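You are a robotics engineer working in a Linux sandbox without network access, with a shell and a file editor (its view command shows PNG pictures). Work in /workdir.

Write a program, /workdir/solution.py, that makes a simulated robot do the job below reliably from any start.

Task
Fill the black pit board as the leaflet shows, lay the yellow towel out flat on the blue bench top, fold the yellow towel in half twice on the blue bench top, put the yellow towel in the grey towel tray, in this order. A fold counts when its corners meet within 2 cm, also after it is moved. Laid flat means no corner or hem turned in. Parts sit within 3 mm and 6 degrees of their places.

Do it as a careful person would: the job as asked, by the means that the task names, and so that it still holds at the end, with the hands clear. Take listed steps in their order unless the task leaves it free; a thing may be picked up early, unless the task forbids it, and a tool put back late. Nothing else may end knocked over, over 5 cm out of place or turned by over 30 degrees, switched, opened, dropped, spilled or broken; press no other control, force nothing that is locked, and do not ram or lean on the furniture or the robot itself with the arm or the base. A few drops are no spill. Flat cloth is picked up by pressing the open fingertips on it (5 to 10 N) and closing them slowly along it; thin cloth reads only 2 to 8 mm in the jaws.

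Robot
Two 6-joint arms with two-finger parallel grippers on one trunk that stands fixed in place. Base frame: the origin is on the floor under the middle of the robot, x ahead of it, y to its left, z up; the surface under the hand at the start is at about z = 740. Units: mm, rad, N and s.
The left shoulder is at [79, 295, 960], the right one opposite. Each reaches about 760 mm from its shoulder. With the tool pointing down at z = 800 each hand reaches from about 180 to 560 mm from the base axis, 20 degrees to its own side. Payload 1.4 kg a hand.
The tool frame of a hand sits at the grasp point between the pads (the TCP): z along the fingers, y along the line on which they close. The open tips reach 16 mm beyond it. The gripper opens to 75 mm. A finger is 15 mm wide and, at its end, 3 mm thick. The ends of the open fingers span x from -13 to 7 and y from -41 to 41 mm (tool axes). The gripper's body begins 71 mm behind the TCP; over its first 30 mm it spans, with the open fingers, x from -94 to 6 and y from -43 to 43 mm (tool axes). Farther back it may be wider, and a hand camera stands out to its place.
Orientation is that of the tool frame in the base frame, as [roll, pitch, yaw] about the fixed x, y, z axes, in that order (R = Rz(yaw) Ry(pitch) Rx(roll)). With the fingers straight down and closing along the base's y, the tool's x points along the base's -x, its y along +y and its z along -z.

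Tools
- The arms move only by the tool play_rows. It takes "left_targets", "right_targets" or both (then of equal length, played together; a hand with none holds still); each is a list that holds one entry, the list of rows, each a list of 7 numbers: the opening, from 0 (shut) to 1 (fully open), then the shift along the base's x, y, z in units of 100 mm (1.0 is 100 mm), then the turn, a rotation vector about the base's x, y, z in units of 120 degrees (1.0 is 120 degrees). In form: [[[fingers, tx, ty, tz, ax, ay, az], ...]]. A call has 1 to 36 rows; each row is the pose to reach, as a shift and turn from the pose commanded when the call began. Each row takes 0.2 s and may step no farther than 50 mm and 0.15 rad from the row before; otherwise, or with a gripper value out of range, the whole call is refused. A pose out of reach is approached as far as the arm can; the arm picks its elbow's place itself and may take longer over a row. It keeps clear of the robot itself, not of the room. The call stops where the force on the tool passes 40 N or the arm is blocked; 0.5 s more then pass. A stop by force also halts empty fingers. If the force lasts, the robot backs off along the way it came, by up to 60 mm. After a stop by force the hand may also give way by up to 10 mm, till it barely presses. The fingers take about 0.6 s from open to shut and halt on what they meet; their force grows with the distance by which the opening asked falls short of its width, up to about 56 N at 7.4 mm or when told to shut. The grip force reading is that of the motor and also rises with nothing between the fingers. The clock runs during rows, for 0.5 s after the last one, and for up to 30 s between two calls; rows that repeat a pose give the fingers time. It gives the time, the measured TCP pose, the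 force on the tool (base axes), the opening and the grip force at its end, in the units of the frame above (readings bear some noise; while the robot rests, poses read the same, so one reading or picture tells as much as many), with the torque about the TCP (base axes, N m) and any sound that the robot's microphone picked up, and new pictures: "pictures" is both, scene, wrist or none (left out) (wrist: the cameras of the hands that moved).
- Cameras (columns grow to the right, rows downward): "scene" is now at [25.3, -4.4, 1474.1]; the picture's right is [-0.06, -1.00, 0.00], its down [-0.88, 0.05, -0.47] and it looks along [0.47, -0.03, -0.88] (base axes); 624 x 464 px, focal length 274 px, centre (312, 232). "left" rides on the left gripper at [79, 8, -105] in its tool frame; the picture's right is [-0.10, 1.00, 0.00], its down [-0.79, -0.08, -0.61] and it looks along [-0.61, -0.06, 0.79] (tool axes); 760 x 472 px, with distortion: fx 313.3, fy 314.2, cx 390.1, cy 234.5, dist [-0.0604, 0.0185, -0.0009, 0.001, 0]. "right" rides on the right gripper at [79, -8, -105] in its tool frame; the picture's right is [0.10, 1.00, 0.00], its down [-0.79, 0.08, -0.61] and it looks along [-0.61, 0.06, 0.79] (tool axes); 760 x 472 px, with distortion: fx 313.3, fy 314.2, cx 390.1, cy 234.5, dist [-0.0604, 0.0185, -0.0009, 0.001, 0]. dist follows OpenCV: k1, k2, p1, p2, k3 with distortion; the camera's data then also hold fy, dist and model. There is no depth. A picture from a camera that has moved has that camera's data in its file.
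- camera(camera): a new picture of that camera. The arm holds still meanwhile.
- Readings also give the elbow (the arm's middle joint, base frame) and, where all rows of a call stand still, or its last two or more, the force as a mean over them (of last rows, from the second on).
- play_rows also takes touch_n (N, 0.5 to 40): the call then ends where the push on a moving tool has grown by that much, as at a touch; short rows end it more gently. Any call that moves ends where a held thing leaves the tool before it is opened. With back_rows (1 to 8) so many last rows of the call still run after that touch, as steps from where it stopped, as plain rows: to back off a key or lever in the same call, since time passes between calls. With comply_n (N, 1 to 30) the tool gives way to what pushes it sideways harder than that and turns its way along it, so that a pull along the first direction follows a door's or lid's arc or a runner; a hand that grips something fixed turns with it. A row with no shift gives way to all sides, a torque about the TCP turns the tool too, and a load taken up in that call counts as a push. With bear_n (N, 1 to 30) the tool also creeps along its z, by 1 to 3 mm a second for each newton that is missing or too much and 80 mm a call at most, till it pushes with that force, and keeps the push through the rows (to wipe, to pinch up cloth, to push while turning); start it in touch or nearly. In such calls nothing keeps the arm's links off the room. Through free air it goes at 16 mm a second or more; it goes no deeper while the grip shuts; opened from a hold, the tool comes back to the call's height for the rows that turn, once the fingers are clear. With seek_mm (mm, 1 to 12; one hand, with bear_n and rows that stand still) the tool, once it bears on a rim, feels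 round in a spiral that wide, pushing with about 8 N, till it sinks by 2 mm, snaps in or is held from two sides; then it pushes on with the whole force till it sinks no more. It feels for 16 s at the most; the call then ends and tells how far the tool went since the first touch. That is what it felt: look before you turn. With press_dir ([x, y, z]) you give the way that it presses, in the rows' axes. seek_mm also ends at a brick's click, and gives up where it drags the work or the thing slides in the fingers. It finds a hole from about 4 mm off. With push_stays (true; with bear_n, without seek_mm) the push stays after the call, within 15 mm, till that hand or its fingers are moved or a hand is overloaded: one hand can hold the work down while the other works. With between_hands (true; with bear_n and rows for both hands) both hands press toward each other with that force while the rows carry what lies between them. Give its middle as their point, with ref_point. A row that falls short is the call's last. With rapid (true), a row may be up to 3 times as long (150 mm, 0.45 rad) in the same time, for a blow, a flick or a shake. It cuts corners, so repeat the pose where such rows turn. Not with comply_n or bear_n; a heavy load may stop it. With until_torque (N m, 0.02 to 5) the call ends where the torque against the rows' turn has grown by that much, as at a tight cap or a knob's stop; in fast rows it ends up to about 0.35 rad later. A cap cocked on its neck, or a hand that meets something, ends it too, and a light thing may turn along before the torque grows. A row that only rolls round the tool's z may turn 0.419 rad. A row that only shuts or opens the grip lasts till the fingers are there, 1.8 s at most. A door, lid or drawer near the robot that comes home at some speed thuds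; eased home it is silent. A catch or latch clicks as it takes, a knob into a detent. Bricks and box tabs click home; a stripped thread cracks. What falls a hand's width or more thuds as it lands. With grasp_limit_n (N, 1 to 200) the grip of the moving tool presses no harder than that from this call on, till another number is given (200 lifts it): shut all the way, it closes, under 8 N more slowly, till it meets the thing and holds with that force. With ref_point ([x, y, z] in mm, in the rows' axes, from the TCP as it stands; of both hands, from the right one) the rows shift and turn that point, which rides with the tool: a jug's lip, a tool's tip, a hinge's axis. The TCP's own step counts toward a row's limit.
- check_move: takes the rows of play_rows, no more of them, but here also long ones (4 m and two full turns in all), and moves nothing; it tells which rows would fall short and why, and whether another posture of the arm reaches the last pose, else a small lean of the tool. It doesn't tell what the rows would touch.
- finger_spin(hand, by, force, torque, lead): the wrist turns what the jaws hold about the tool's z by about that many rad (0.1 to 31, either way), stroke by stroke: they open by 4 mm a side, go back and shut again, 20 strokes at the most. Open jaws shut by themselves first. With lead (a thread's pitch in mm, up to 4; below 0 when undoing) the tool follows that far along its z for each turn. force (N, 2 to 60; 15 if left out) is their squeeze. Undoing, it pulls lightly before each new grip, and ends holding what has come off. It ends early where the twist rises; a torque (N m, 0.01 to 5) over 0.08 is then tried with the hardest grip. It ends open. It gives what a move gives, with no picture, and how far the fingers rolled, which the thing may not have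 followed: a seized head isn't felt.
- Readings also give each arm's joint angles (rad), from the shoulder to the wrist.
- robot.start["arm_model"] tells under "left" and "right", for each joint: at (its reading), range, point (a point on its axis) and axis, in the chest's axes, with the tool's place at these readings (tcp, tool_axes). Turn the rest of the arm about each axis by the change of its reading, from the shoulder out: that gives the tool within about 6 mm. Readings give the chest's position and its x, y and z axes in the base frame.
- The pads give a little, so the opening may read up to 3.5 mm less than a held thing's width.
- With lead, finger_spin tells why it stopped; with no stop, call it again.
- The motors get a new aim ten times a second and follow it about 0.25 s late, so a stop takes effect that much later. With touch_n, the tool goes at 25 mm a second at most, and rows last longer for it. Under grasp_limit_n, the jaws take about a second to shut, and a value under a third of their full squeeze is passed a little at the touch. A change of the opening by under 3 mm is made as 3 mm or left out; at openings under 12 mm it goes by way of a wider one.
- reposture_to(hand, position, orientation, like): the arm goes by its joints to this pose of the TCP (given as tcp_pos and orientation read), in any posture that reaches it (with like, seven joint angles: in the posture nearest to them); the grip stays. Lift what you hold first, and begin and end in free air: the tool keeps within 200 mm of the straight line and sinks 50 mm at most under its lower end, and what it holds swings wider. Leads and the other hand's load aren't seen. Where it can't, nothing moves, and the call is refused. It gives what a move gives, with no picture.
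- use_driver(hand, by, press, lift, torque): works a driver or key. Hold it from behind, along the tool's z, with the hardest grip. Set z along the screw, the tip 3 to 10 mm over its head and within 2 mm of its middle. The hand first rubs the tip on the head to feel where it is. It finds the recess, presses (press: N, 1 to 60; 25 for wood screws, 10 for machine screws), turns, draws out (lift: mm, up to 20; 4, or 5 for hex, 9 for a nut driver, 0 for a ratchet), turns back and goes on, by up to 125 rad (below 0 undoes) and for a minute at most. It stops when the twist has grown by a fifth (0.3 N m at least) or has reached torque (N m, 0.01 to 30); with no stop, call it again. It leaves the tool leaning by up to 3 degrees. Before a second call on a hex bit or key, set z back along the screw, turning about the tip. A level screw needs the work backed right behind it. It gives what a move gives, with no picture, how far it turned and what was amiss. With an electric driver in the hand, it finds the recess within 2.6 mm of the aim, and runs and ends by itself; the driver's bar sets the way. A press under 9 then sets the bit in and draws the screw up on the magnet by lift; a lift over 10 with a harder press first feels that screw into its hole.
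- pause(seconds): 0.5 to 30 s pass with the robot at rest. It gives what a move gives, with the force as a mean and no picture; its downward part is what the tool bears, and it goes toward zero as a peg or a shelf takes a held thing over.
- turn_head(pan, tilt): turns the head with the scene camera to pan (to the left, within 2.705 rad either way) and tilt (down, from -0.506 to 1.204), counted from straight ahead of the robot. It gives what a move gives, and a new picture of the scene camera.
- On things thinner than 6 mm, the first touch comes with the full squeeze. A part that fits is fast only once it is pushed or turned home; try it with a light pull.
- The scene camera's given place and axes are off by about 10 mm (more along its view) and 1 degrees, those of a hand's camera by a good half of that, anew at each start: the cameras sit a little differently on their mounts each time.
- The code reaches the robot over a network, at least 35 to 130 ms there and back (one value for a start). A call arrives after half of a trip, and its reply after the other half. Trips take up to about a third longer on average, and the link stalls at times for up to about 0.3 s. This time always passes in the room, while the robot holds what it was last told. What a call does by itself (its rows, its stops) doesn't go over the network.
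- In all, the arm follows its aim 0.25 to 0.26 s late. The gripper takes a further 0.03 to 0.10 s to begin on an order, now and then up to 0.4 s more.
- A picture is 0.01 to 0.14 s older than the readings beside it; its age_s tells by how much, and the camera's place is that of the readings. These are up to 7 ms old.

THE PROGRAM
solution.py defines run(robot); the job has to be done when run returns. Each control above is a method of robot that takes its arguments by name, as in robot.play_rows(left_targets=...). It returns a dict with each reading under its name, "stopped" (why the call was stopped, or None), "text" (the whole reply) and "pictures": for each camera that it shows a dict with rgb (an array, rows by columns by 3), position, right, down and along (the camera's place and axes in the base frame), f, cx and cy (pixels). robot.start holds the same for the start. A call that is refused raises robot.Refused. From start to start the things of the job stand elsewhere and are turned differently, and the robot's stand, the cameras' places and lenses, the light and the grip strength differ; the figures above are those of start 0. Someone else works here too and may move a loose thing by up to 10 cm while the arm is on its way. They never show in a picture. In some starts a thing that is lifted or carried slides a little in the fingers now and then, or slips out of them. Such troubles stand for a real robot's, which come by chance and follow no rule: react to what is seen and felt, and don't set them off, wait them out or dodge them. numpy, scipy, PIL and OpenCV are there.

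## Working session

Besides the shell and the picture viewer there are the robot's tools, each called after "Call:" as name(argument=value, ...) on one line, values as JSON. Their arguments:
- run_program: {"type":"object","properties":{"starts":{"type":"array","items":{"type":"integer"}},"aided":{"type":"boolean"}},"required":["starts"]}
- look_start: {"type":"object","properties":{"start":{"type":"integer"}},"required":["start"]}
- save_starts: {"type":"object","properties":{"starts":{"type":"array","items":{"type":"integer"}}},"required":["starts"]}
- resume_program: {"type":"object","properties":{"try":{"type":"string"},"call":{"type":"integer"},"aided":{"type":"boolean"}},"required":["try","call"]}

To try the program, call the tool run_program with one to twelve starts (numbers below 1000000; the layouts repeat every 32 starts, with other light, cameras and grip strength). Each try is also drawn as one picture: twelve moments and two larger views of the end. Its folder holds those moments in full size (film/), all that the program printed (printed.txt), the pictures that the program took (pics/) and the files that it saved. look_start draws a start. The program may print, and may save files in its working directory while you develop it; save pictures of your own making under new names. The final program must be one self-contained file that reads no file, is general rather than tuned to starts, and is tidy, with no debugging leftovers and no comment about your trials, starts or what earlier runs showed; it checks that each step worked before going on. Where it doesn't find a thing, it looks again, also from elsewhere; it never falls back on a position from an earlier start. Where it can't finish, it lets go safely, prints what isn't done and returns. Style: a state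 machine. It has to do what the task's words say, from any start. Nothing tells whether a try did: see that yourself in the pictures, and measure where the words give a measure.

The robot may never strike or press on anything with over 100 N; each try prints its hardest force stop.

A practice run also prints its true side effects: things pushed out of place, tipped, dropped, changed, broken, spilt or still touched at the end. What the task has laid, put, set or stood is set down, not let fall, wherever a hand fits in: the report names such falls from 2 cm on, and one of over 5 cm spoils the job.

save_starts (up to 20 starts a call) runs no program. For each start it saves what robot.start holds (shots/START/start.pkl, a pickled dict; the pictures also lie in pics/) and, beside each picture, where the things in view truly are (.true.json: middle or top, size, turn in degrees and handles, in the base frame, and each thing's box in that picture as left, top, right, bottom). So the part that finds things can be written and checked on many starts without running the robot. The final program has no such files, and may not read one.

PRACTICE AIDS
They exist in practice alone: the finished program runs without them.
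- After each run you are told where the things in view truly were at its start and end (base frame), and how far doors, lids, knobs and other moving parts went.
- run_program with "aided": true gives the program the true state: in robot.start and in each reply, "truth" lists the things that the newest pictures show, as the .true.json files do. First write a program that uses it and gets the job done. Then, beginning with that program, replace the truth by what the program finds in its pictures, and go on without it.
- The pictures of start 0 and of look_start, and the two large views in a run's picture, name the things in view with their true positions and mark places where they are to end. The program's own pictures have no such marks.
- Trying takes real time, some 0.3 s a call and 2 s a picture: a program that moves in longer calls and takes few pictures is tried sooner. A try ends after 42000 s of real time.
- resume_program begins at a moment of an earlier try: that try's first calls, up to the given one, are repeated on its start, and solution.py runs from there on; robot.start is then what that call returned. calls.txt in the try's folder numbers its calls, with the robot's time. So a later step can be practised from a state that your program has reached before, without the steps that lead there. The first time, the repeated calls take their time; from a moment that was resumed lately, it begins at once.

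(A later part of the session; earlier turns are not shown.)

View /workdir/tmp/a.png

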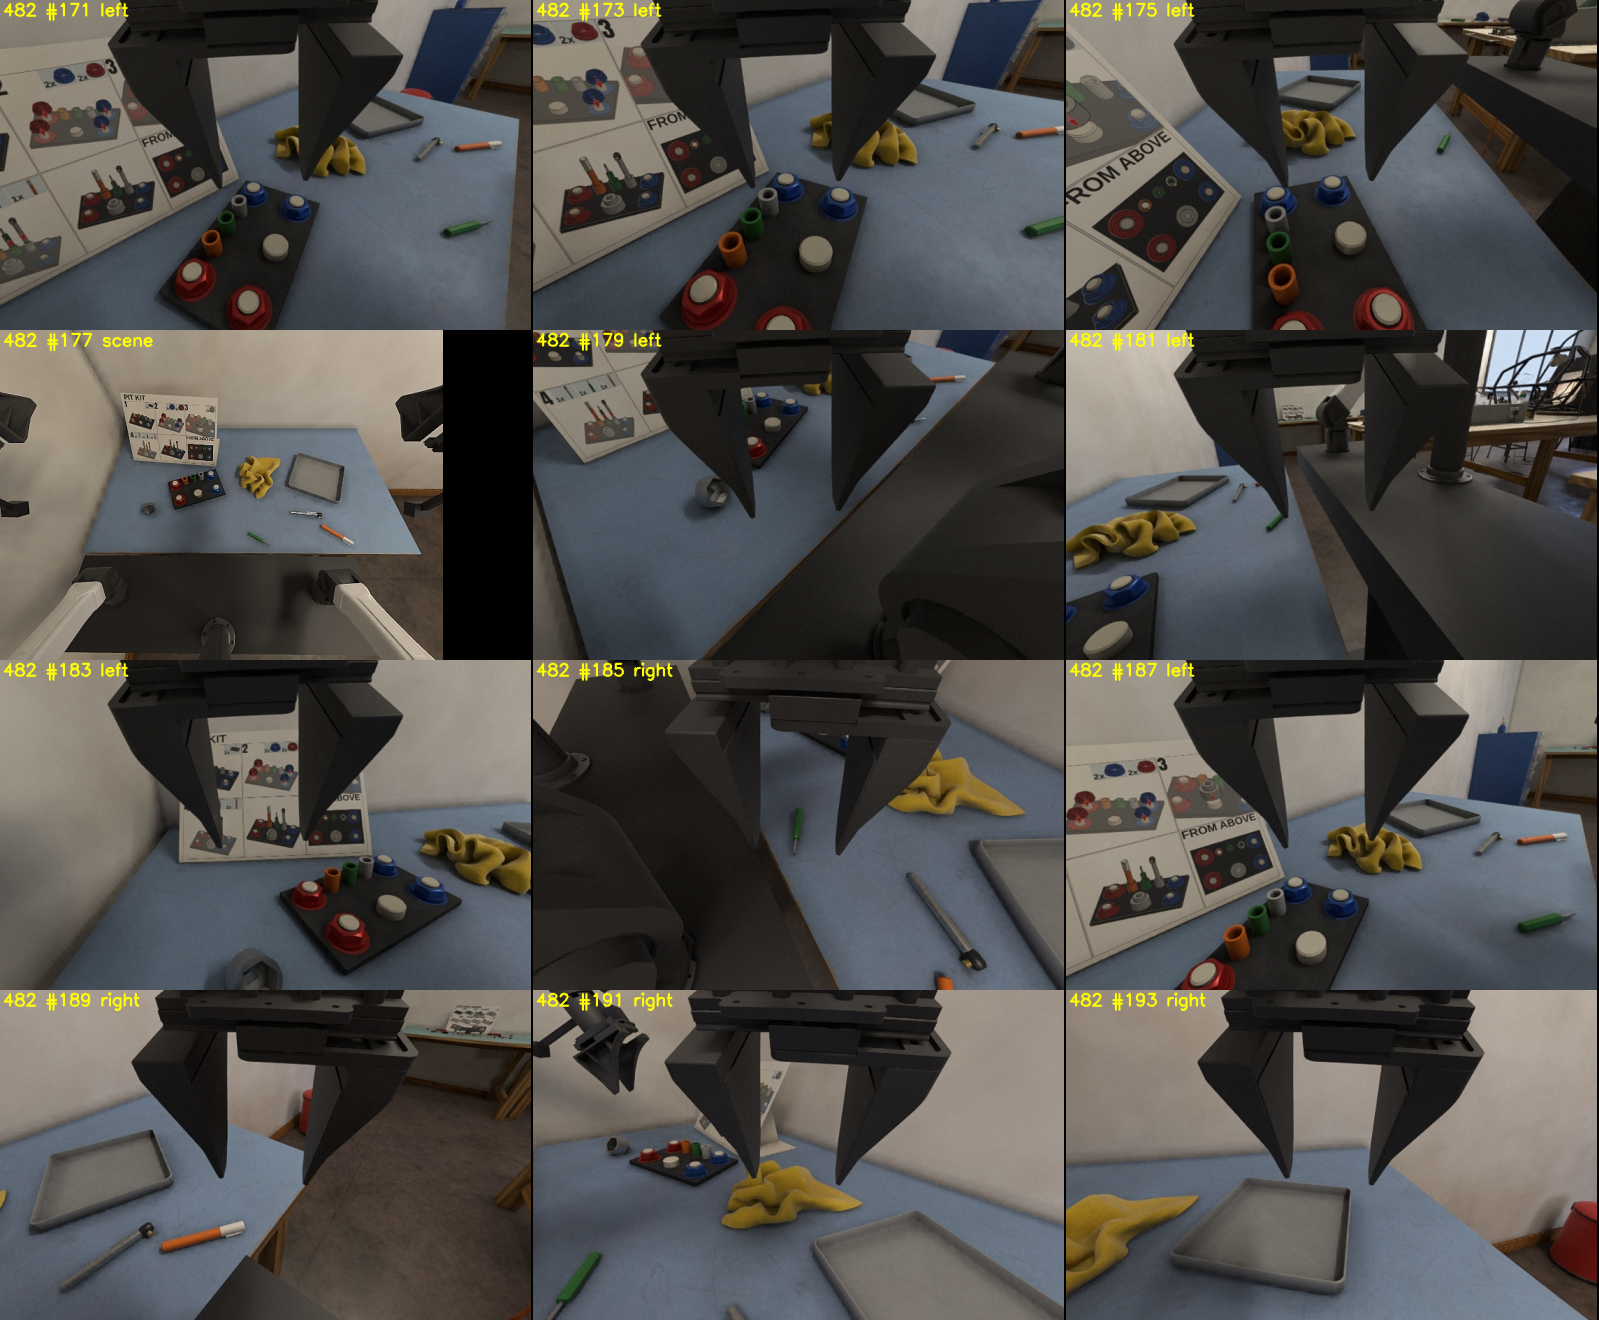

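```bash
cd /workdir && cat src/45_finding.py
```

```text
# ---------------------------------------------------------------- finding things on the bench

TONE_WEIGHTS = np.array([0.7, 1.0, 1.0], np.float32)


def unhidden(view, things):
    """The mask of the pixels in which none of the things stands before the bench."""
    v, u = np.mgrid[1 : view.size[1] : 3, 1 : view.size[0] : 3]
    rays = view.rays(np.dstack([u, v])).reshape(-1, 3)
    free = (np.isinf(first_hit(things, view.eye, rays)[0]) & (rays[:, 2] < -0.2)).reshape(u.shape)
    free = cv2.erode(free.astype(np.float32), np.ones((3, 3)))
    return cv2.resize(free, tuple(view.size), interpolation=cv2.INTER_LINEAR)


def bench_tone(view, free):
    """The tone of the bench top in this picture."""
    grid = np.mgrid[300:820:8, -460:420:8, 0:1].reshape(3, -1).T + [0, 0, BENCH]
    uv = view.project(grid)
    uv = uv[view.shows(uv) & ((grid - view.eye) @ view.T[:3, 2] > 30)].round().astype(int)
    tones = view.tones[uv[:, 1], uv[:, 0]][free[uv[:, 1], uv[:, 0]] > 0.5]
    blueness = tones[:, 2] - tones[:, 1]
    if len(tones) < 50:
        return tone(BENCH_BLUE)
    return np.median(tones[abs(blueness - np.percentile(blueness, 85)) < 0.06], axis=0)


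class Plan:
    """What a picture shows of a level rectangle, seen from straight above: x runs down the rows, y along them."""

    def __init__(self, view, low, high, z, cell):
        self.low, self.z, self.cell = np.array(low[:2], float), z, cell
        x, y = np.mgrid[low[0] : high[0] : cell, low[1] : high[1] : cell]
        self.points = np.dstack([x, y, np.full(x.shape, z)])
        self.uv = view.project(self.points)
        self.seen = view.shows(self.uv, 1) & ((self.points - view.eye) @ view.T[:3, 2] > 30)
        self.view = view

    def of(self, image):
        return self.view.sample(image, self.uv)

    def point(self, row, column):
        return np.r_[self.low + self.cell * np.array([row, column]), self.z]


def stencil(thing, turn, cell):
    """How a thing differs from its floor when seen from above, and the cells that count."""
    n = int(thing.radius / cell) + 4
    x, y = np.mgrid[-n : n + 1, -n : n + 1] * cell
    eye = np.array([0, 0, BENCH + 5000])
    rays = unit(np.dstack([x, y, np.full(x.shape, BENCH)]).reshape(-1, 3) - eye)
    tones = first_hit([(thing.solids, thing.at([0, 0], turn))], eye, rays)[2].reshape(x.shape + (3,))
    window = cv2.dilate((~np.isnan(tones[..., 0])).astype(np.float32), np.ones((5, 5)))
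    difference = np.nan_to_num(tones - tone(BLACK if thing.is_on_plate() else BENCH_BLUE)).astype(np.float32) * TONE_WEIGHTS
    return cv2.GaussianBlur(difference, (0, 0), 0.8), window


def likely_spots(view, thing, free, low, high, count=4):
    """Resting poses at which the colours match a thing's; (score, pose) pairs, the best first."""
    cell = 6.0 if thing.radius > 100 else 3.0
    rim = thing.radius + 5 * cell
    plan = Plan(view, np.array(low[:2]) - rim, np.array(high[:2]) + rim, thing.floor + thing.height / 2, cell)
    towel = cv2.dilate(cv2.erode(yellow(view).astype(np.float32), np.ones((5, 5))), np.ones((11, 11)))
    valid = (plan.of(free * (towel < 0.5)) > 0.5) * plan.seen.astype(np.float32)
    backdrop = np.median(view.tones[free > 0.5], axis=0) if thing.is_on_plate() else bench_tone(view, free)
    found = (plan.of(view.tones) - backdrop).astype(np.float32) * TONE_WEIGHTS * valid[..., None]
    power = (found**2).sum(2)
    turns = [0.0] if thing.radius < 30 else np.arange(0, thing.period - 0.01, rad(10))
    scores = []
    for turn in turns:
        wanted, window = stencil(thing, turn, cell)
        own = (wanted**2).sum(2)
        common = cv2.matchTemplate(found, wanted, cv2.TM_CCORR)
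        total = cv2.matchTemplate(np.dstack([power, valid]), np.dstack([window, own]), cv2.TM_CCORR)
        scores.append(2 * common / (total + 0.3 * own.sum()))
    best, which = np.max(scores, axis=0), np.argmax(scores, axis=0)
    half, spots = len(window) // 2, []
    for _ in range(count):
        row, column = np.unravel_index(best.argmax(), best.shape)
        if best[row, column] > 0.25:
            spots.append((best[row, column], thing.at(plan.point(row + half, column + half), turns[which[row, column]])))
        cv2.circle(best, (int(column), int(row)), int(min(thing.radius * 1.5, 50) / cell), 0, -1)
    return spots


def merit(fit):
    return fit.share * math.sqrt(fit.count)


def fit_at_rest(view, thing, rest, place, turns, count):
    """Fit a thing in one of its resting poses near a place, starting from the best `count` of some turns."""
    solids, centre, fits = [moved(solid, rest) for solid in thing.solids], thing.middle(rest), []
    reach = min(60, (32 if isinstance(thing, Pen) else 14) * view.focal[0] / norm(place - view.eye))
    feet = [pose(place, rz(turn)) for turn in turns]
    for _, foot in slide(view, solids, feet, reach, BENCH_BLUE)[:count] or [(0, feet[0])]:
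        middle = view.on_plane(view.project(apply(foot, centre)), thing.floor + centre[2])
        start = pose(at_height(middle, thing.floor), rz(bearing(foot[:3, 0])))
        spread = [15, 15, 1 if isinstance(thing, Pen) else 2, 0.7, 0.7, 15]
        fits.append(Fit([view], solids, start, spread, reaches=(6, 4, 3, 2), behind=BENCH_BLUE))
        fits[-1].T = fits[-1].T @ rest
    return max(fits, key=merit)


def resting_fit(view, thing, T):
    """Fit a thing that rests near T; a pen may lie the other way round, a ring may have fallen over."""
    (place, turn), usual, near = thing.spot(T), thing.rests[0], np.radians([0, -4, 4])
    if isinstance(thing, Pen):
        ways = [(place, turn)] + [(place - shift * level(turn), turn + math.pi) for shift in (0, 28)]
        return max((fit_at_rest(view, thing, usual, p, t + near, 2) for p, t in ways), key=merit)
    if not isinstance(thing, Ring):
        return fit_at_rest(view, thing, usual, place, turn + near, 3)
    turns = turn + np.arange(0, thing.period - 0.01, rad(15))
    upright = fit_at_rest(view, thing, usual, place, turns, 3)
    if upright.share > 0.85 and thing.rest(T) is usual:
        return upright
    ways = zip(thing.rests[1:], (turns, turn + np.radians(range(0, 360, 20))))
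    fallen = max((fit_at_rest(view, thing, rest, place, turns, 3) for rest, turns in ways), key=merit)
    return fallen if fallen.share > 0.65 and fallen.count > 25 and merit(fallen) > 1.1 * merit(upright) else upright


def deck_offset(view):
    """How far from its place the robot's deck shows. The bench's edge can pass for its rim, but lies farther out."""
    spread, reaches = [15, 12, 0.1, 0.03, 0.03, 0.03], (10, 8, 5, 3, 2)
    guesses = itertools.product((0, -25, 25), ((110, 110, 110), (40, 25, 20)))
    fits = [Fit([view], DECK, pose([x, 0, 0]), spread, pose(), reaches, floor) for x, floor in guesses]
    fits = [fit for fit in fits if fit.count > 35]
    if not fits:
        return np.zeros(3)
    nearest, clearest = min(fits, key=lambda fit: fit.T[0, 3] - fit.count / 30), max(fits, key=lambda fit: fit.count)
    return np.array([nearest.T[0, 3], clearest.T[1, 3], 0])


class Scene:
    """What is known of the bench and the things on it."""

    def __init__(self):
        self.bench, self.leaflet = Thing("bench", BENCH_TOP), Thing("leaflet", leaflet_solids())
        self.board, self.tray = Thing("pit board", board_solids()), Thing("tray", tray_solids(), 180)
        self.towel, self.heap, self.parts = None, None, kit()
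        self.tray_home, self.tray_touched = None, False

    def seated(self):
        return [part for part in self.parts if part.seat is not None]

    def free_seats(self, part):
        return [seat for seat in part.seats if all(norm(seat - other.seat[:3, 3]) > 10 for other in self.seated())]

    def things(self, *but):
        """All that has been seen, as (solids, pose) pairs."""
        for part in self.seated():
            part.T = self.board.T @ part.seat
        known = [self.board, self.tray, self.leaflet, self.heap, *self.parts]
        return [(DECK, pose())] + [(t.solids, t.T) for t in known if t and t.T is not None and t not in but]

    def obstacles(self, *but):
        walls = [] if self.bench.T is None else [(WALLS, self.bench.T)]
        things = [(TRAY_WALLS if solids is self.tray.solids else solids, T) for solids, T in self.things(*but)]
        return things + [(PLATFORM + HEAD_POLE, pose())] + walls

    def covers(self, part):
        """Whether the towel lies on a part."""
        return self.towel and any(self.towel.depth(ball) > 4 - ball[3] for ball in placed(part.T, part.balls))

    def note_tray(self, T):
        """Take note of the tray's pose. Its home goes along with it, unless it was the robot that moved it."""
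        if not self.tray_touched:
            self.tray_home = T[:3, 3] + (0 if self.tray_home is None else self.way_home())
        self.tray.T, self.tray_touched = T, False

    def way_home(self):
        return at_height(self.tray_home - self.tray.T[:3, 3], 0)

    def bounds(self):
        return self.bench.T[:2, 3] - BENCH_HALF, self.bench.T[:2, 3] + BENCH_HALF

    def open_bench(self, view, *but):
        """The mask of the pixels that should show bare bench."""
        free = unhidden(view, view.things + self.things(*but))
        v, u = np.mgrid[1 : view.size[1] : 3, 1 : view.size[0] : 3]
        on_top = (abs(view.on_plane(np.dstack([u, v]), BENCH) - self.bench.T[:3, 3])[..., :2] < BENCH_HALF).all(2)
        return free * cv2.resize(cv2.erode(on_top.astype(np.float32), np.ones((3, 3))), tuple(view.size))

    def open_plate(self, view, *but):
        """The mask of the pixels that should show the board's bare plate."""
        v, u = np.mgrid[1 : view.size[1] : 3, 1 : view.size[0] : 3]
        met = first_hit(view.things + self.things(*but), view.eye, view.rays(np.dstack([u, v])).reshape(-1, 3))[1]
        on_top = (met == id(self.board.solids[0])).reshape(u.shape)
        return cv2.resize(cv2.erode(on_top.astype(np.float32), np.ones((3, 3))), tuple(view.size))

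    def find_bench(self, view):
        """Find the bench top; gives the view's pose, set right by that level rectangle and the robot's deck."""
        bare, view = view.among([(SHOULDERS, pose())]), view.among(self.things() + [(PLATFORM, pose())])
        free = unhidden(view, view.things)
        blue = norm((view.tones - bench_tone(view, free))[..., 1:], axis=2) < 0.13
        mask = cv2.morphologyEx((blue & (free > 0.5)).astype(np.uint8), cv2.MORPH_OPEN, np.ones((5, 5)))
        rim = max(cv2.findContours(mask, cv2.RETR_EXTERNAL, cv2.CHAIN_APPROX_NONE)[0], key=len, default=[])
        if len(rim) < 400:
            raise Trouble("the bench top is not to be seen")
        hull, cut = cv2.convexHull(rim), cv2.erode(free, np.ones((21, 21)), borderValue=0) < 0.5
        outer = [p for p in rim[:, 0].tolist() if cv2.pointPolygonTest(hull, p, True) < 1.5 and not cut[p[1], p[0]]]
        rays, seen = view.rays(outer), view.on_plane(rim[:, 0], BENCH)
        guess = pose([seen[:, 0].max() - BENCH_HALF[0], (seen[:, 1].max() + seen[:, 1].min()) / 2, BENCH])

        def misses(d):
            T = nudged(guess, d)
            eye, along = apply(inv(T), view.eye), rays @ T[:3, :3]
            outside = (abs(eye - along * eye[2] / along[:, 2:])[:, :2] - BENCH_HALF).max(1)
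            return np.r_[outside / 3, d[2] / 10, d[3:] / rad(0.5)]

        rough = nudged(guess, least_squares(misses, np.zeros(6), loss="soft_l1", x_scale="jac").x)
        fit = Fit([view], BENCH_TOP, rough, [5, 5, 5, 0.3, 0.3, 0.3], reaches=(3, 2), behind=(120, 120, 120))
        levelled = pose(UP * BENCH) @ inv(fit.T) @ view.T
        if fit.share < 0.4 or abs(levelled[2, 3] - view.eye[2]) > 55:
            raise Trouble("the bench's edges are unclear")
        bare.T = pose(at_height(view.eye, levelled[2, 3]), levelled[:3, :3])
        T = shifted(bare.T, -deck_offset(bare))
        self.bench.T = pose(at_height(T[:3, 3] - levelled[:3, 3], BENCH))
        return T

    def find(self, view, thing, near=None, within=130, least=0.6):
        """Look for a resting thing in a view, all over its floor or near a point; gives its outline's fit."""
        but = [thing, *self.seated()] if thing is self.board else [thing]
        low, high = self.bounds() if near is None else (near[:2] - within, near[:2] + within)
        free = (self.open_plate if thing.is_on_plate() else self.open_bench)(view, *but)
        spots = likely_spots(view, thing, free, low, high, 6 if thing is self.tray else 3)
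        if near is not None:
            spots.sort(key=lambda spot: norm(thing.spot(spot[1])[0] - near) / 400 - spot[0])
        turns = (0, math.pi / 2) if thing is self.tray else (0,)
        for _, T in spots:
            fits = [resting_fit(view.among(self.things(*but)), thing, T @ pose(R=rz(turn))) for turn in turns]
            fit = max(fits, key=lambda fit: fit.share)
            if fit.share > least and fit.count > 20:
                return fit
        return None

    def find_leaflet(self, view):
        view, solids = view.among(self.things(self.leaflet)), self.leaflet.solids
        behind = self.board.spot()[0] + [250, 0, 0]
        guesses = [pose(behind + [0, y, 0], rz(rad(turn))) for y in (-160, 0, 160) for turn in (-8, 0, 8)]
        fit = resting_fit(view, self.leaflet, slide(view, solids, guesses, 50, BENCH_BLUE)[0][1])
        if fit.share < 0.4:
            raise Trouble("the leaflet is not to be seen")
        self.leaflet.T = fit.T

    def find_towel(self, view):
        """Note the towel's rim, and where it is in the way as a heap."""
        self.towel, self.heap = Patch.seen(view, *self.bounds()), None
        if self.towel:
            feet, top = np.array_split(self.towel.rim - self.towel.middle, 24), UP * 65
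            sectors = [np.vstack([foot, foot + UP * 6, 0.55 * foot + top, 0 * top, top]) for foot in feet]
            self.heap = Thing("towel", [Solid(sector) for sector in sectors])
            self.heap.T = pose(self.towel.middle)

    def glimpse(self, view, parts):
        """Note the likeliest place of each part; a closer look has to confirm it."""
        for part in parts:
            part.T, part.floor = None, BENCH
        free, taken = self.open_bench(view), []
        spots = [(*spot, part) for part in parts for spot in likely_spots(view, part, free, *self.bounds())]
        for score, T, part in sorted(spots, key=lambda spot: -spot[0]):
            balls = placed(T, part.balls)
            if score > 0.35 and part.T is None and all(gap_between(balls, other) > -8 for other in taken):
                part.T = T
                taken.append(balls)
```

```bash
cd /workdir && sed -n 1,167p src/40_models.py
```

```text
# ---------------------------------------------------------------- the things and their shapes

BENCH_BLUE, BLACK, IVORY = (100, 120, 146), (42, 42, 42), (195, 190, 178)
RED, BLUE, BRASS = (160, 35, 32), (38, 68, 135), (150, 120, 50)
ORANGE, GREEN, GREY, YELLOW = (200, 90, 20), (35, 105, 45), (165, 165, 165), (190, 155, 45)
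STEEL, WHITE, PAPER, TRAY_GREY = (160, 155, 150), (225, 218, 210), (180, 176, 170), (118, 116, 112)
MIRRORED, CHROME, SLATE, ANY_BACKDROP = (85, 95, 110), (132, 122, 112), (60, 60, 62), (130, 130, 140)

CAMERA_MOUNT = {
    "left": pose([79.2, 7.7, -104.3], rotm([-0.4964, -0.5474, 1.6017])),
    "right": pose([79.2, -7.7, -103.8], rotm([-0.5335, -0.4838, 1.4152])),
}


def finger_pieces(colour):
    knee = [[7.3, 6.7, -12.2], [7.3, 1.0, -12.2], [-21.0, 0.2, -2.4], [-17.0, 4.2, -2.4]]
    tip = [[6.5, 2.5, 15.8], [5.4, 0.1, 16.4], [-5.2, 0.0, 15.8], [-5.2, 1.5, 15.8]]
    root = [[8.3, 20.6, -48.0], [-43.0, 1.8, -27.2], [8.3, 22, -55], [8.3, 2, -55], [-56, 3, -55], [-56, 20, -55]]
    return {s: [Solid(np.array(knee + end) * [1, s, 1], colour) for end in (tip, root)] for s in (1, -1)}


FINGER_MASKS = finger_pieces(None)
FINGERS = finger_pieces(BLACK)
PALM = [block((-94, 10), (-75, 75), (-90, -46))]


def gripper(T, width, fingers=FINGER_MASKS):
    """The gripper at tool pose T as (solids, pose) pairs."""
    return [(PALM, T)] + [(fingers[s], T @ pose([0, s * width / 2, 0])) for s in (1, -1)]


PLATE, PEG_TOP, WIDE_PEG_TOP, TUBE_TOP = 14.0, 38.5, 30.5, 46.0


def board_solids():
    rims = ((0.75, 2), (0, 4), (0, 12), (1.5, PLATE))
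    plate = [[i * (118 - b), j * (74 - b), z] for b, z in rims for i in (-1, 1) for j in (-1, 1)]
    solids = [Solid(plate, BLACK), turned([(17.8, PLATE), (17.8, 28), (15.3, WIDE_PEG_TOP)], IVORY, (0, -38))]
    for x, colour in ((-84, RED), (84, BLUE)):
        for y in (-40, 40):
            solids.append(turned([(27, PLATE), (27, PLATE + 0.2)], colour, (x, y)))
            solids.append(turned([(12, PLATE), (12, 36), (9.5, PEG_TOP)], IVORY, (x, y)))
    tubes = ((-38, ORANGE), (0, GREEN), (38, GREY))
    return solids + [turned([(12, PLATE), (12, TUBE_TOP)], colour, (x, 42)) for x, colour in tubes]


def nut_solids(colour):
    """A flange and a hexagon whose flats face the nut's x."""
    corners = rings([(20.9, 5), (20.9, 17.3)], 6, turn=rad(30))
    return [turned([(23, 0), (23, 5)], colour), Solid(np.vstack([corners, rings([(17.5, 20)], 36)]), colour)]


def socket_solids():
    return [
        turned([(21.4, -0.2), (21.4, -0.1)], (85, 83, 80), sides=6),
        turned([(24.9, -0.1), (24.9, 0)], STEEL),
        turned([(25, 0), (25, 27)], MIRRORED, traced=False),
        turned([(24.9, 27), (24.9, 27.3)], STEEL),
        turned([(16, 27.3), (16, 42)], STEEL),
        block((-6.3, 6.3), (-6.3, 6.3), (42, 42.2), (20, 20, 20)),
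    ]


def held_socket_solids():
    """The socket from close by, where its mirroring sides show against the board."""
    sides = [turned([(24.9, 0), (24.9, 26.3)], MIRRORED), turned([(16, 26.6), (16, 41.8)], TRAY_GREY)]
    tops = [turned([(24.9, 26.3), (24.9, 26.6)], STEEL), turned([(15.9, 41.8), (15.9, 42)], STEEL)]
    return sides + tops + socket_solids()[-1:]


def marker_solids():
    barrel = turned([(6.4, 0), (7.4, 1.5), (7.4, 88.3)], ORANGE, sides=24)
    return [barrel, turned([(7.9, 88.3), (7.9, 124), (6.4, 126)], WHITE, sides=24)]


def valve_tool_solids(stem=STEEL):
    handle = turned([(5.2, 0), (6.7, 2), (6.7, 59.5), (4.4, 63)], GREEN, sides=24)
    return [handle, turned([(1.8, 63), (1.8, 91)], stem, sides=12)]


def tester_solids(radius=4.9):
    """On the bench its barrel mirrors the top, and looks thinner than it is."""
    head = turned([(6.5, 107.7), (8.6, 114), (8.6, 121), (5, 126.5), (2, 128)], BLACK, sides=24)
    barrel = Solid(rings([(radius, 0.5), (radius, 107.7)], 24), CHROME, shiny=True)
    clip = Solid(block((-2, 2), (4, 8.5), (63, 101)).points, CHROME, shiny=True)
    nipple = moved(turned([(4, 7), (4, 15)], BRASS, sides=12), pose([0, 0, 117], rx(rad(90))))
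    return [barrel, clip, nipple, head]


def tray_solids():
    def slab(bottom, top):
        return np.vstack([rings([(9, bottom), (9, top)], 16, (i * 104, j * 99)) for i in (-1, 1) for j in (-1, 1)])

    return [Solid(slab(0, 24.5), MIRRORED, traced=False), Solid(slab(24.5, 25), TRAY_GREY)]


def tray_walls():
    along_y = [block((side * 109, side * 113), (-108, 108), (0, 25)) for side in (1, -1)]
    return along_y + [block((-113, 113), (side * 104, side * 108), (0, 25)) for side in (1, -1)]


def leaflet_solids():
    """A sheet that leans back over its foot; its x points away from the reader."""
    sheet = [[x + d, y, z] for x, z in ((-96.5, 0), (43.5, 265)) for y in (-210, 210) for d in (0, 3)]
    return [Solid(sheet, PAPER), block((-93, 96.5), (-210, 210), (0, 2), PAPER)]


BENCH_TOP = [block((-350, 350), (-650, 650), (-0.5, 0), BENCH_BLUE)]
WALLS = [block((350, 450), (-2000, 2000), (-700, 1500)), block((-1500, 450), (650, 750), (-700, 1500))]
TRAY_WALLS = tray_walls()
DECK = [block((-78, 161), (-426, 426), (867, 868), BLACK)]
SHOULDERS = [block((-200, 95), (side * 230, side * 520), (869, 960)) for side in (1, -1)]
PLATFORM = [block((-300, 172), (-440, 440), (798, 870)), block((-300, 120), (-200, 200), (0, 798))]
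HEAD_POLE = [block((-90, 60), (-60, 60), (860, 1520))]


class Thing:
    """A rigid thing, and its pose once it has been seen.

    On its floor it has one of the poses `rests`, turned any way. In the first of them, which is the usual one, it
    looks the same after a turn by `period`. In a hand it is seen from closer by, as `held_solids`.
    """

    def __init__(self, name, solids, period=360, rests=(pose(),)):
        self.name, self.solids, self.period, self.rests = name, solids, rad(period), rests
        self.held_solids, self.T, self.floor = solids, None, BENCH
        points = apply(rests[0], np.vstack([solid.points for solid in solids]))
        self.radius, self.height = norm(points[:, :2], axis=1).max(), points[:, 2].max()

    def rest(self, T):
        """The resting pose that is most like T."""
        return min(self.rests, key=lambda rest: abs(rest[2, 2] - T[2, 2]))

    @contextlib.contextmanager
    def supposed(self, T):
        """Plan as if it had another pose."""
        actual, self.T = self.T, T
        try:
            yield
        finally:
            self.T = actual

    def is_on_plate(self):
        return self.floor > BENCH

    def has_fallen(self):
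        return self.rest(self.T) is not self.rests[0]

    def at(self, p, turn, rest=None):
        return pose(at_height(p, self.floor), rz(turn)) @ (self.rests[0] if rest is None else rest)

    def spot(self, T=None):
        """Where it rests and how it is turned."""
        T = self.T if T is None else T
        foot = T @ inv(self.rest(T))
        return at_height(foot[:3, 3], self.floor), bearing(foot[:3, 0])

    def middle(self, T=None):
        return apply((self.T if T is None else T) @ inv(self.rests[0]), [0, 0, self.height / 2])


def tipped(solids, tilt):
    """The pose of a thing that has tipped over by so many degrees."""
    points, turn = np.vstack([solid.points for solid in solids]), ry(rad(tilt))
    return pose([-turn[0, 2] * points[:, 2].max() / 2, 0, -(points @ turn[2]).min()], turn)
```

```bash
cd /workdir && cat src/30_vision.py
```

```text
# ---------------------------------------------------------------- pictures and outline fitting


def tone(rgb):
    """Brightness and two colour ratios on a log scale, so that contrasts outlast the light."""
    log = np.log(np.asarray(rgb, np.float32) + 10)
    return np.stack([0.6 * log.mean(-1), log[..., 0] - log[..., 1], log[..., 2] - log[..., 1]], -1)


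class Solid:
    """A convex piece of a thing. With no colour it only hides what lies behind it; a shiny one has vague rims."""

    def __init__(self, points, colour=None, traced=True, shiny=False):
        points = np.array(points, float)
        hull = ConvexHull(points)
        self.points = points[hull.vertices]
        self.planes = np.unique(hull.equations.round(5), axis=0)
        self.low, self.high = self.points.min(0), self.points.max(0)
        self.centre = (self.low + self.high) / 2
        self.radius = norm(self.points - self.centre, axis=1).max()
        self.tone = np.full(3, np.nan) if colour is None else tone(colour)
        self.traced, self.shiny = traced and colour is not None, shiny

    def depth(self, origin, rays):
        """How far each unit ray runs till it meets the piece."""
        depth = np.full(len(rays), np.inf)
        middle = self.centre - origin
        near = np.flatnonzero(middle @ middle - (rays @ middle) ** 2 < self.radius**2)
        if len(near):
            slope = rays[near] @ self.planes[:, :3].T
            reach = -(self.planes[:, :3] @ origin + self.planes[:, 3]) / np.where(slope == 0, 1e-12, slope)
            enter = np.where(slope < 0, reach, -np.inf).max(1)
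            leave = np.where(slope >= 0, reach, np.inf).min(1)
            depth[near] = np.where((enter < leave) & (leave > 0), enter, np.inf)
        return depth


def rings(profile, sides, at=(0, 0), turn=0.0):
    a = turn + np.arange(sides) * 2 * math.pi / sides
    return np.vstack([np.c_[at[0] + r * np.cos(a), at[1] + r * np.sin(a), np.full(sides, z)] for r, z in profile])


def turned(profile, colour, at=(0, 0), sides=36, traced=True):
    """An upright round piece from (radius, height) pairs."""
    return Solid(rings(profile, sides, at), colour, traced)


def block(xs, ys, zs, colour=None, traced=True):
    return Solid(list(itertools.product(xs, ys, zs)), colour, traced)


def moved(solid, T):
    result = copy.copy(solid)
    result.points, result.centre = apply(T, solid.points), apply(T, solid.centre)
    result.low, result.high = result.points.min(0), result.points.max(0)
    result.planes = solid.planes @ inv(T)
    return result


def first_hit(things, origin, rays):
    """Distance to, identity of and tone of what each ray meets among (solids, pose) pairs."""
    depth = np.full(len(rays), np.inf)
    which = np.zeros(len(rays), np.int64)
    tones = np.full((len(rays), 3), np.nan)
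    for solids, T in things:
        start, along = (origin - T[:3, 3]) @ T[:3, :3], rays @ T[:3, :3]
        for solid in solids:
            d = solid.depth(start, along)
            nearer = d < depth
            depth[nearer], which[nearer], tones[nearer] = d[nearer], id(solid), solid.tone
    return depth, which, tones


class View:
    """A picture, the pose of its camera, and the known things that it shows."""

    def __init__(self, picture, T, things=()):
        self.rgb = picture["rgb"].astype(np.float32)
        self.tones = tone(cv2.GaussianBlur(self.rgb, (0, 0), 0.7))
        self.size = np.array(self.rgb.shape[1::-1])
        self.focal = np.array([picture["f"], picture.get("fy", picture["f"])])
        self.centre = np.array([picture["cx"], picture["cy"]]) - 0.5
        self.dist = np.array(picture.get("dist", np.zeros(5)), float)
        self.T = T
        self.things = list(things)

    @property
    def eye(self):
        return self.T[:3, 3]

    def among(self, things):
        """The same view with more known things in it."""
        view = copy.copy(self)
        view.things = self.things + list(things)
        return view

    def pixels(self, local):
        """Pixels of points given in the camera's axes."""
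        xy = local[..., :2] / np.maximum(local[..., 2:], 1e-3)
        x, y = xy[..., 0], xy[..., 1]
        r2 = np.minimum(x * x + y * y, 3.0)
        k1, k2, p1, p2, k3 = self.dist
        bend = 1 + r2 * (k1 + r2 * (k2 + r2 * k3))
        u = x * bend + 2 * p1 * x * y + p2 * (r2 + 2 * x * x)
        v = y * bend + 2 * p2 * x * y + p1 * (r2 + 2 * y * y)
        return np.stack([u, v], -1) * self.focal + self.centre

    def project(self, points):
        return self.pixels((np.asarray(points, float) - self.eye) @ self.T[:3, :3])

    def rays(self, uv):
        flat = ((np.asarray(uv, float) - self.centre) / self.focal).reshape(-1, 1, 2)
        xy = cv2.undistortPoints(flat, np.eye(3), self.dist).reshape(-1, 2)
        return (unit(np.c_[xy, np.ones(len(xy))]) @ self.T[:3, :3].T).reshape(np.shape(uv)[:-1] + (3,))

    def on_plane(self, uv, z):
        rays = self.rays(uv)
        return self.eye + rays * (z - self.eye[2]) / np.minimum(rays[..., 2:], -1e-3)

    def shows(self, uv, rim=3):
        return ((uv > rim) & (uv < self.size - 1 - rim)).all(-1)

    def sample(self, image, uv):
        return cv2.remap(image, uv.astype(np.float32), None, cv2.INTER_LINEAR, borderMode=cv2.BORDER_REPLICATE)


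class Outline:
    """Points on the visible rims of a thing, with their normals and the contrast expected there."""

    def __init__(self, view, solids, T, spacing=3.5, behind=None, clear=2.0):
        to_camera = inv(view.T) @ T
        points, outward, owner = [np.zeros((0, 3))], [np.zeros((0, 2))], [np.zeros(0, np.int64)]
        for solid in solids:
            local = apply(to_camera, solid.points)
            if not solid.traced or local[:, 2].min() < 8:
                continue
            flat = local[:, :2] / local[:, 2:] * view.focal[0]
            ring = cv2.convexHull(flat.astype(np.float32), returnPoints=False).ravel()
            ring = np.r_[ring, ring[0]]
            steps = np.diff(flat[ring], axis=0)
            run = np.r_[0, np.cumsum(norm(steps, axis=1))]
            s = np.arange(spacing / 2, run[-1], max(spacing, run[-1] / 300))
            k = np.searchsorted(run, s, "right") - 1
            share = ((s - run[k]) / (run[k + 1] - run[k]))[:, None]
            points.append(solid.points[ring[k]] * (1 - share) + solid.points[ring[k + 1]] * share)
            outward.append(unit(steps[k])[:, ::-1] * [1, -1])
            owner.append(np.full(len(s), id(solid)))
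        points, outward, owner = np.vstack(points), np.vstack(outward), np.concatenate(owner)
        local = apply(to_camera, points)
        shown = view.shows(view.pixels(local), 5)
        points, outward, owner, local = points[shown], outward[shown], owner[shown], local[shown]
        aside = np.c_[outward, np.zeros(len(local))] * local[:, 2:] / view.focal[0]
        rays = unit(np.vstack([local - aside, local + aside, local + clear * aside])) @ view.T[:3, :3].T
        depth, which, tones = first_hit(view.things + [(solids, T)], view.eye, rays)
        if behind is not None:
            tones[np.isinf(depth)] = tone(behind)
        inner, outer, beyond = tones.reshape(3, -1, 3)
        good = (which[: len(owner)] == owner) & (norm(inner - outer, axis=1) > 0.1) & ~np.isnan(beyond[:, 0])
        good &= depth.reshape(3, -1)[1] > norm(local, axis=1) - 6
        self.points, self.owner, self.contrast = points[good], owner[good], (inner - outer)[good]
        self.uv = view.pixels(local[good])
        along = view.pixels((local + aside[:, [1, 0, 2]] * [1, -1, 0])[good]) - self.uv
        self.normal = unit(along)[:, ::-1] * [-1, 1]
        self.shiny = np.isin(self.owner, [id(solid) for solid in solids if solid.shiny])
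        self.contrast[self.shiny & (abs(self.contrast[:, 0]) < 0.35), 0] = 0
        self.vagueness = np.where(self.shiny, np.maximum(1.5, 1.1 * view.focal[0] / local[good, 2]), 1.0)

    def search(self, view, reach):
        """For each point, how far along its normal the expected contrast lies, and how clear it is."""
        if not len(self.uv):
            return np.zeros(0), np.zeros(0)
        s = np.arange(-reach - 3, reach + 3.01, 0.5)
        line = self.uv[:, None] + s[:, None] * self.normal[:, None]
        size = norm(self.contrast, axis=1) + 1e-6
        profile = np.einsum("nsc,nc->ns", view.sample(view.tones, line), self.contrast / size[:, None])
        drop = (profile[:, :-6] - profile[:, 6:]) / (np.minimum(size, 0.7) / self.vagueness).clip(0.1)[:, None]
        peak = (drop[:, 3:-3] >= drop[:, 2:-4]) & (drop[:, 3:-3] > drop[:, 4:-2])
        strength = np.tanh(2.5 * drop[:, 3:-3]) * peak
        best = (strength * np.exp(-0.5 * (s[6:-6] / reach) ** 2)).argmax(1)
        found, clarity = s[6:-6][best], strength[np.arange(len(best)), best]
        fine = np.arange(-3, 3.01, 0.5)
        for _ in range(2):
            rgb = view.sample(view.rgb, self.uv[:, None] + (found[:, None] + fine)[..., None] * self.normal[:, None])
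            slope = np.einsum("nsc,nc->ns", -np.diff(rgb, axis=1), unit(rgb[:, 2] - rgb[:, -3]))
            weight = np.maximum(slope, 0) ** 2 * np.exp(-0.5 * ((fine[1:] - 0.25) / 2) ** 2) + 1e-9
            found = found + ~self.shiny * (weight @ (fine[1:] - 0.25)) / weight.sum(1)
        return found, np.where(clarity > 0.3, clarity, 0)


def slopes(view, blur):
    """Half-size maps of the tones' slopes along columns and rows, with their size evened out."""
    small = cv2.GaussianBlur(cv2.pyrDown(view.tones), (0, 0), 0.7)
    both = np.dstack([cv2.Sobel(small, -1, 1, 0), cv2.Sobel(small, -1, 0, 1)]) / 8
    both /= norm(both, axis=2, keepdims=True) + 0.04
    return cv2.GaussianBlur(both, (0, 0), blur)


def slide(view, solids, guesses, reach, behind=None, blur=1.0):
    """Slide the outline of each guessed pose over the picture; (score, pose) pairs, the best first."""
    r = int(reach / 2) + 1
    padded = np.pad(slopes(view, blur), ((r, r), (r, r), (0, 0)))
    grid = np.mgrid[-r : r + 1, -r : r + 1]
    fade = 1 - 0.15 * (grid**2).sum(0) / r**2
    results = []
    for T in guesses:
        outline = Outline(view, solids, T, 3.0, behind)
        if len(outline.uv) < 12:
            continue
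        score = np.zeros((2 * r + 1, 2 * r + 1), np.float32)
        wanted = -(outline.normal[:, :, None] * unit(outline.contrast)[:, None]).reshape(-1, 6).astype(np.float32)
        picks = np.unique(np.linspace(0, len(wanted) - 1, 220).astype(int))
        for (u, v), w in zip((outline.uv[picks] / 2).round().astype(int), wanted[picks]):
            score += padded[v : v + 2 * r + 1, u : u + 2 * r + 1] @ w
        v, u = np.unravel_index((score * fade).argmax(), score.shape)
        middle = apply(T, outline.points.mean(0))
        before, after = unit(middle - view.eye), view.rays(view.project(middle) + 2.0 * np.array([u - r, v - r]))
        swing = pose(view.eye) @ pose(R=rotm(np.cross(before, after))) @ pose(-view.eye)
        results.append((score[v, u] * fade[v, u] / (len(picks) + 10), swing @ T))
    return sorted(results, key=lambda result: -result[0])


class Fit:
    """The pose of a thing that best explains its outlines in some views.

    The prior is a pose and the spread, in its own axes, of three shifts (mm) and turns (degrees).
    """

    def __init__(self, views, solids, T, spread, prior=None, reaches=(8, 5, 3, 2, 2), behind=None):
        prior = T if prior is None else prior
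        stiffness = np.diag(1 / (np.array(spread) * [1, 1, 1, rad(1), rad(1), rad(1)]) ** 2)
        self.T, self.share, self.count, self.cov, self.edges = T, 0.0, 0, inv(stiffness), []
        for reach in reaches:
            self.edges = []
            for view in views:
                outline = Outline(view, solids, self.T, behind=behind)
                found, clarity = outline.search(view, reach)
                self.edges.append((view, outline, outline.uv + found[:, None] * outline.normal, clarity))
            clarity = np.concatenate([edge[3] for edge in self.edges])
            if (clarity > 0).sum() < 8:
                self.share = 0.0
                return
            for _ in range(3):
                miss = self.misses(self.T)
                steps = np.diag([0.01, 0.01, 0.01, 1e-4, 1e-4, 1e-4])
                J = np.array([(self.misses(nudged(self.T, d)) - miss) / d.sum() for d in steps]).T
                weight = clarity / (1 + (miss / (0.3 * reach)) ** 2) ** 2
                information = (J.T * weight) @ J + stiffness
                pull = J.T @ (weight * miss) - stiffness @ offset(self.T, prior)
                self.T = nudged(self.T, -np.linalg.solve(information, pull))
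            agree = (abs(self.misses(self.T)) < 1.2) & (clarity > 0)
            self.share, self.count, self.cov = agree.mean(), int(agree.sum()), inv(information)

    def misses(self, T):
        misses = [(v.project(apply(T, o.points)) - uv) * o.normal / o.vagueness[:, None] for v, o, uv, _ in self.edges]
        return np.vstack(misses).sum(1)
```

```bash
cd /workdir && cat src/50_arms.py
```

```text
# ---------------------------------------------------------------- the arms and their motion

FULL_OPENING = 75.0
JOINT_WEIGHTS = np.array([3.0, 3.0, 2.5, 1.5, 1.0, 0.8])


def finger_points():
    """Points on the left finger's skin, with its pad at y = 0."""
    points = []
    for z in (16, 10, 3, -5, -14, -24, -35, -46, -58, -70):
        edge, thin = (np.interp(-z, (-16, 2.4, 27, 55), v) for v in ((-5.5, -21, -43, -58), (2, 4.2, 10, 20)))
        thick = np.interp(-z, (-16, 12, 48), (3, 7, 22))
        shares = np.linspace(0, 1, 2 + int((8 - edge) / 14))
        points += [[edge + s * (8 - edge), thin + s * (thick - thin), z, 0] for s in shares]
        points += [[edge, 0, z, 0], [8, 0, z, 0]]
    return np.array(points, float)


FINGER_BALLS = finger_points()
HAND_BALLS = np.array(
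    [[x, y, -87, 21] for x in (-78, -44, -10) for y in (-27, 0, 27)]
    + [[-44, 0, -125, 47], [-44, 0, -166, 50], [25, 0, -115, 16], [55, 0, -115, 16], [87, 0, -115, 22]],
    float,
)


def hand_balls(width):
    finger = FINGER_BALLS + [0, width / 2, 0, 0]
    return np.vstack([finger, finger * [1, -1, 1, 1], HAND_BALLS])


def placed(T, balls):
    """Balls, given as rows of x, y, z and radius, moved by T."""
    return np.c_[apply(T, balls[:, :3]), balls[:, 3]]


def gap(balls, things, most=80.0):
    """The least distance between some balls and (solids, pose) pairs."""
    for solids, T in things:
        local = (balls[:, :3] - T[:3, 3]) @ T[:3, :3]
        low, high = (local - balls[:, 3:]).min(0), (local + balls[:, 3:]).max(0)
        for solid in solids:
            if np.maximum(low - solid.high, solid.low - high).max() < most:
                outside = (local @ solid.planes[:, :3].T + solid.planes[:, 3]).max(1)
                most = min(most, (outside - balls[:, 3]).min())
    return most


def gap_between(balls, others):
    return (cdist(balls[:, :3], others[:, :3]) - balls[:, 3:] - others[:, 3]).min()


def elbow_room(hand, T):
    """How far a hand stays from its own shoulder and upper arm."""
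    base, elbow = (F[:3, 3] for F in frames(hand, angles_for(hand, T))[:2])
    upper_arm = np.c_[np.linspace(base, elbow, 7), np.full(7, 48)]
    column = np.c_[np.linspace(shoulder(hand), shoulder(hand) - UP * 90, 4), np.full(4, 62)]
    return gap_between(placed(T, HAND_BALLS), np.vstack([upper_arm, column]))


def between(A, B, share):
    turn = rotm(share * rotvec(B[:3, :3] @ A[:3, :3].T))
    return pose(A[:3, 3] + share * (B[:3, 3] - A[:3, 3]), turn @ A[:3, :3])


def strides(A, B):
    """How many rows at full speed lie between two poses."""
    d = offset(A, B)
    return max(norm(d[:3]) / 45, norm(d[3:]) / 0.135)


def line(A, B, steps=8):
    return [between(A, B, share) for share in np.linspace(0, 1, steps + 1)[1:]]


class Arm:
    """What an arm reads and was told, how its true pose differs from that, and what it holds."""

    def __init__(self, hand, reply):
        self.hand = hand
        self.offsets, self.sag, self.shift = np.zeros(6), np.full(3, rad(0.3)), np.zeros(3)
        self.mount = CAMERA_MOUNT[hand]
        self.opening, self.held, self.hold, self.measures = FULL_OPENING, None, None, []
        self.note(reply)
        self.aim = self.read

    def note(self, reply):
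        turn = Rotation.from_euler("xyz", reply[self.hand + "_orientation"]).as_matrix()
        self.read = pose(reply[self.hand + "_tcp_pos"], turn)
        self.angles = angles_for(self.hand, self.read)
        self.width = reply[self.hand + "_gripper_width"]
        self.force = np.array(reply[self.hand + "_ft_force"])

    def slack(self, angles):
        """How far the true joint angles lie from the ones that are read."""
        return self.offsets + np.r_[0, self.sag * weight_torques(angles), 0, 0]

    def true(self, read):
        angles = angles_for(self.hand, read)
        return shifted(frames(self.hand, angles + self.slack(angles))[-1], self.shift)

    def angles_at(self, T):
        """The joint angles that are read at a true pose."""
        angles = angles_for(self.hand, shifted(T, -self.shift))
        return angles - self.slack(angles - self.slack(angles))

    def reading_at(self, T):
        return frames(self.hand, self.angles_at(T))[-1]

    @property
    def T(self):
        return self.true(self.read)

    def leeway(self, T):
        """How far the joints are from their limits at a true pose (rad)."""
        angles = self.angles_at(T)
        return min((angles - LOWEST).min(), (HIGHEST - angles).min())

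    def distance(self, T):
        """How far the joints have to turn to get to a pose."""
        return norm((self.angles_at(T) - self.angles) * JOINT_WEIGHTS)

    def sweep(self, A, B, steps=None):
        """The true poses on the way from A to B when all joints turn evenly."""
        a, b = (angles_for(self.hand, shifted(T, -self.shift)) for T in (A, B))
        shares = np.linspace(0, 1, 1 + (steps or max(2, math.ceil(abs(b - a) @ [16, 16, 12, 7, 5, 4]))))[1:]
        return [shifted(frames(self.hand, a + share * (b - a))[-1], self.shift) for share in shares]

    def balls(self, T, width=None, loaded=True):
        """Balls that cover the arm, and what it holds, at a true pose."""
        parts = [hand_balls(max(self.width, self.opening) if width is None else width)]
        if loaded and self.held is not None:
            parts.append(placed(self.hold, self.held.balls))
        angles = angles_for(self.hand, shifted(T, -self.shift))
        base, elbow, wrist = (F[:3, 3] + self.shift for F in frames(self.hand, angles)[:3])
        links = [[*(elbow + s * (wrist - elbow)), 55] for s in (0, 0.25, 0.5, 0.75, 1)] + [[*(base + elbow) / 2, 55]]
        return np.vstack([placed(T, np.vstack(parts)), links])


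class Rig:
    """Plays paths of true tool poses on the robot and takes its pictures."""

    def __init__(self, robot):
        self.robot = robot
        self.arms = {hand: Arm(hand, robot.start) for hand in SIDE}
        self.head_error = np.eye(4)

    def call(self, control, **arguments):
        try:
            reply = getattr(self.robot, control)(**arguments)
        except self.robot.Refused as refusal:
            raise Trouble(f"the robot refused a move: {refusal}")
        for arm in self.arms.values():
            if arm.hand + "_tcp_pos" in reply:
                arm.note(reply)
        return reply

    def play(self, paths, speed=1.0, rest=0, trust=0.0, **options):
        """Follow paths of equal length in step; tells whether the robot stopped short.

        With trust 1 the rows count from where the arms were read, which takes out their lag.
        """
        nodes = {}
        if any(arm.leeway(T) < -0.15 for arm in paths for T in paths[arm]):
            raise Trouble("a pose is out of reach")
        for arm, path in paths.items():
            arm.aim = between(arm.aim, arm.read, trust)
            nodes[arm] = [arm.aim] + [arm.reading_at(T) for T in path]
        lengths = np.max([[strides(A, B) for A, B in zip(n, n[1:])] for n in nodes.values()], axis=0)
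        run = np.r_[0, np.cumsum(lengths + 1e-6)]
        count = max(1, math.ceil(run[-1] / speed - 0.01))
        marks = np.linspace(0, 1, count + 1)[1:]
        if count > 2:
            marks = np.cumsum(np.r_[0.5, np.ones(count - 1), 0.5]) / count
        places = np.interp(np.r_[marks, np.ones(rest)] * run[-1], run, np.arange(len(run)))
        rows = {arm: [pose_along(n, place) for place in places] for arm, n in nodes.items()}
        for first in range(0, len(places), 36):
            if self.send({arm: r[first : first + 36] for arm, r in rows.items()}, **options):
                return True
        return False

    def send(self, rows, openings=None, **options):
        for arm, poses in rows.items():
            widths = openings[arm] if openings else [arm.opening] * len(poses)
            options[arm.hand + "_targets"] = [[as_row(arm.aim, T, w) for T, w in zip(poses, widths)]]
        reply = self.call("play_rows", pictures="none", **options)
        stopped = reply["stopped"] or "out of reach" in reply["text"]
        for arm, poses in rows.items():
            arm.aim = arm.read if stopped else poses[-1]
        return stopped

    def straight(self, goals, speed=1.0, **options):
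        return self.play({arm: line(arm.true(arm.aim), T) for arm, T in goals.items()}, speed, **options)

    def settle(self, goals, within=1.0, tries=3, speed=0.5):
        """Go straight to nearby poses and correct the lag of the soft joints."""
        for _ in range(tries):
            if all(norm(offset(arm.T, T) * [1, 1, 1, 60, 60, 60]) < within for arm, T in goals.items()):
                return
            if self.play({arm: line(arm.T, T) for arm, T in goals.items()}, speed, trust=1.0):
                raise Trouble("the arm met something")

    def grip(self, openings, rows=1, **options):
        """Set the jaws, in so many even steps."""
        steps = {arm: np.linspace(arm.opening, width, rows + 1)[1:] for arm, width in openings.items()}
        for arm, width in openings.items():
            arm.opening = width
        return self.send({arm: [arm.aim] * rows for arm in openings}, steps, **options)

    def press(self, arms, force, rows, **options):
        """Creep down till the hands bear with a force; the aims are unknown until they lift again."""
        return self.send({arm: [arm.aim] * rows for arm in arms}, bear_n=force, press_dir=[0, 0, -1], **options)

    def ease_off(self, arm):
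        """Take the load off a hand that presses, till it begins to rise."""
        height = arm.T[2, 3]
        for _ in range(6):
            if arm.T[2, 3] < height + 1:
                self.send({arm: [shifted(arm.aim, UP * 8)]})
        arm.aim = arm.read

    def lift(self, shifts):
        """Raise hands that press on something, and take the aims from where they come to rest."""
        starts = {arm: arm.true(arm.aim) for arm in shifts}
        self.play({arm: [within_reach(arm, T, shifted(T, shifts[arm]))] for arm, T in starts.items()}, 0.4)
        for arm in shifts:
            arm.aim = arm.read

    def hand_view(self, arm):
        picture = self.call("camera", camera=arm.hand)["pictures"][arm.hand]
        return View(picture, arm.T @ arm.mount, gripper(arm.T, arm.width))

    def head_view(self):
        picture = self.call("camera", camera="scene")["pictures"]["scene"]
        axes = Rotation.from_matrix(np.array([picture["right"], picture["down"], picture["along"]]).T).as_matrix()
        return View(picture, pose(picture["position"], axes) @ self.head_error)


def within_reach(arm, start, goal):
    """The last pose on the straight line to a goal that the arm can take."""
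    return [start, *itertools.takewhile(lambda T: arm.leeway(T) > -0.02, line(start, goal))][-1]


def pose_along(nodes, place):
    k = min(int(place), len(nodes) - 2)
    return between(nodes[k], nodes[k + 1], place - k)


def as_row(start, T, width):
    turn = rotvec(T[:3, :3] @ start[:3, :3].T) / rad(120)
    return [float(v) for v in (min(1, max(0, width / FULL_OPENING)), *(T[:3, 3] - start[:3, 3]) / 100, *turn)]


def parked(hand):
    """A pose in which the arm hides nothing of the bench from the head."""
    return tool([280, 300 * SIDE[hand], 1300], 0, rad(90))
```

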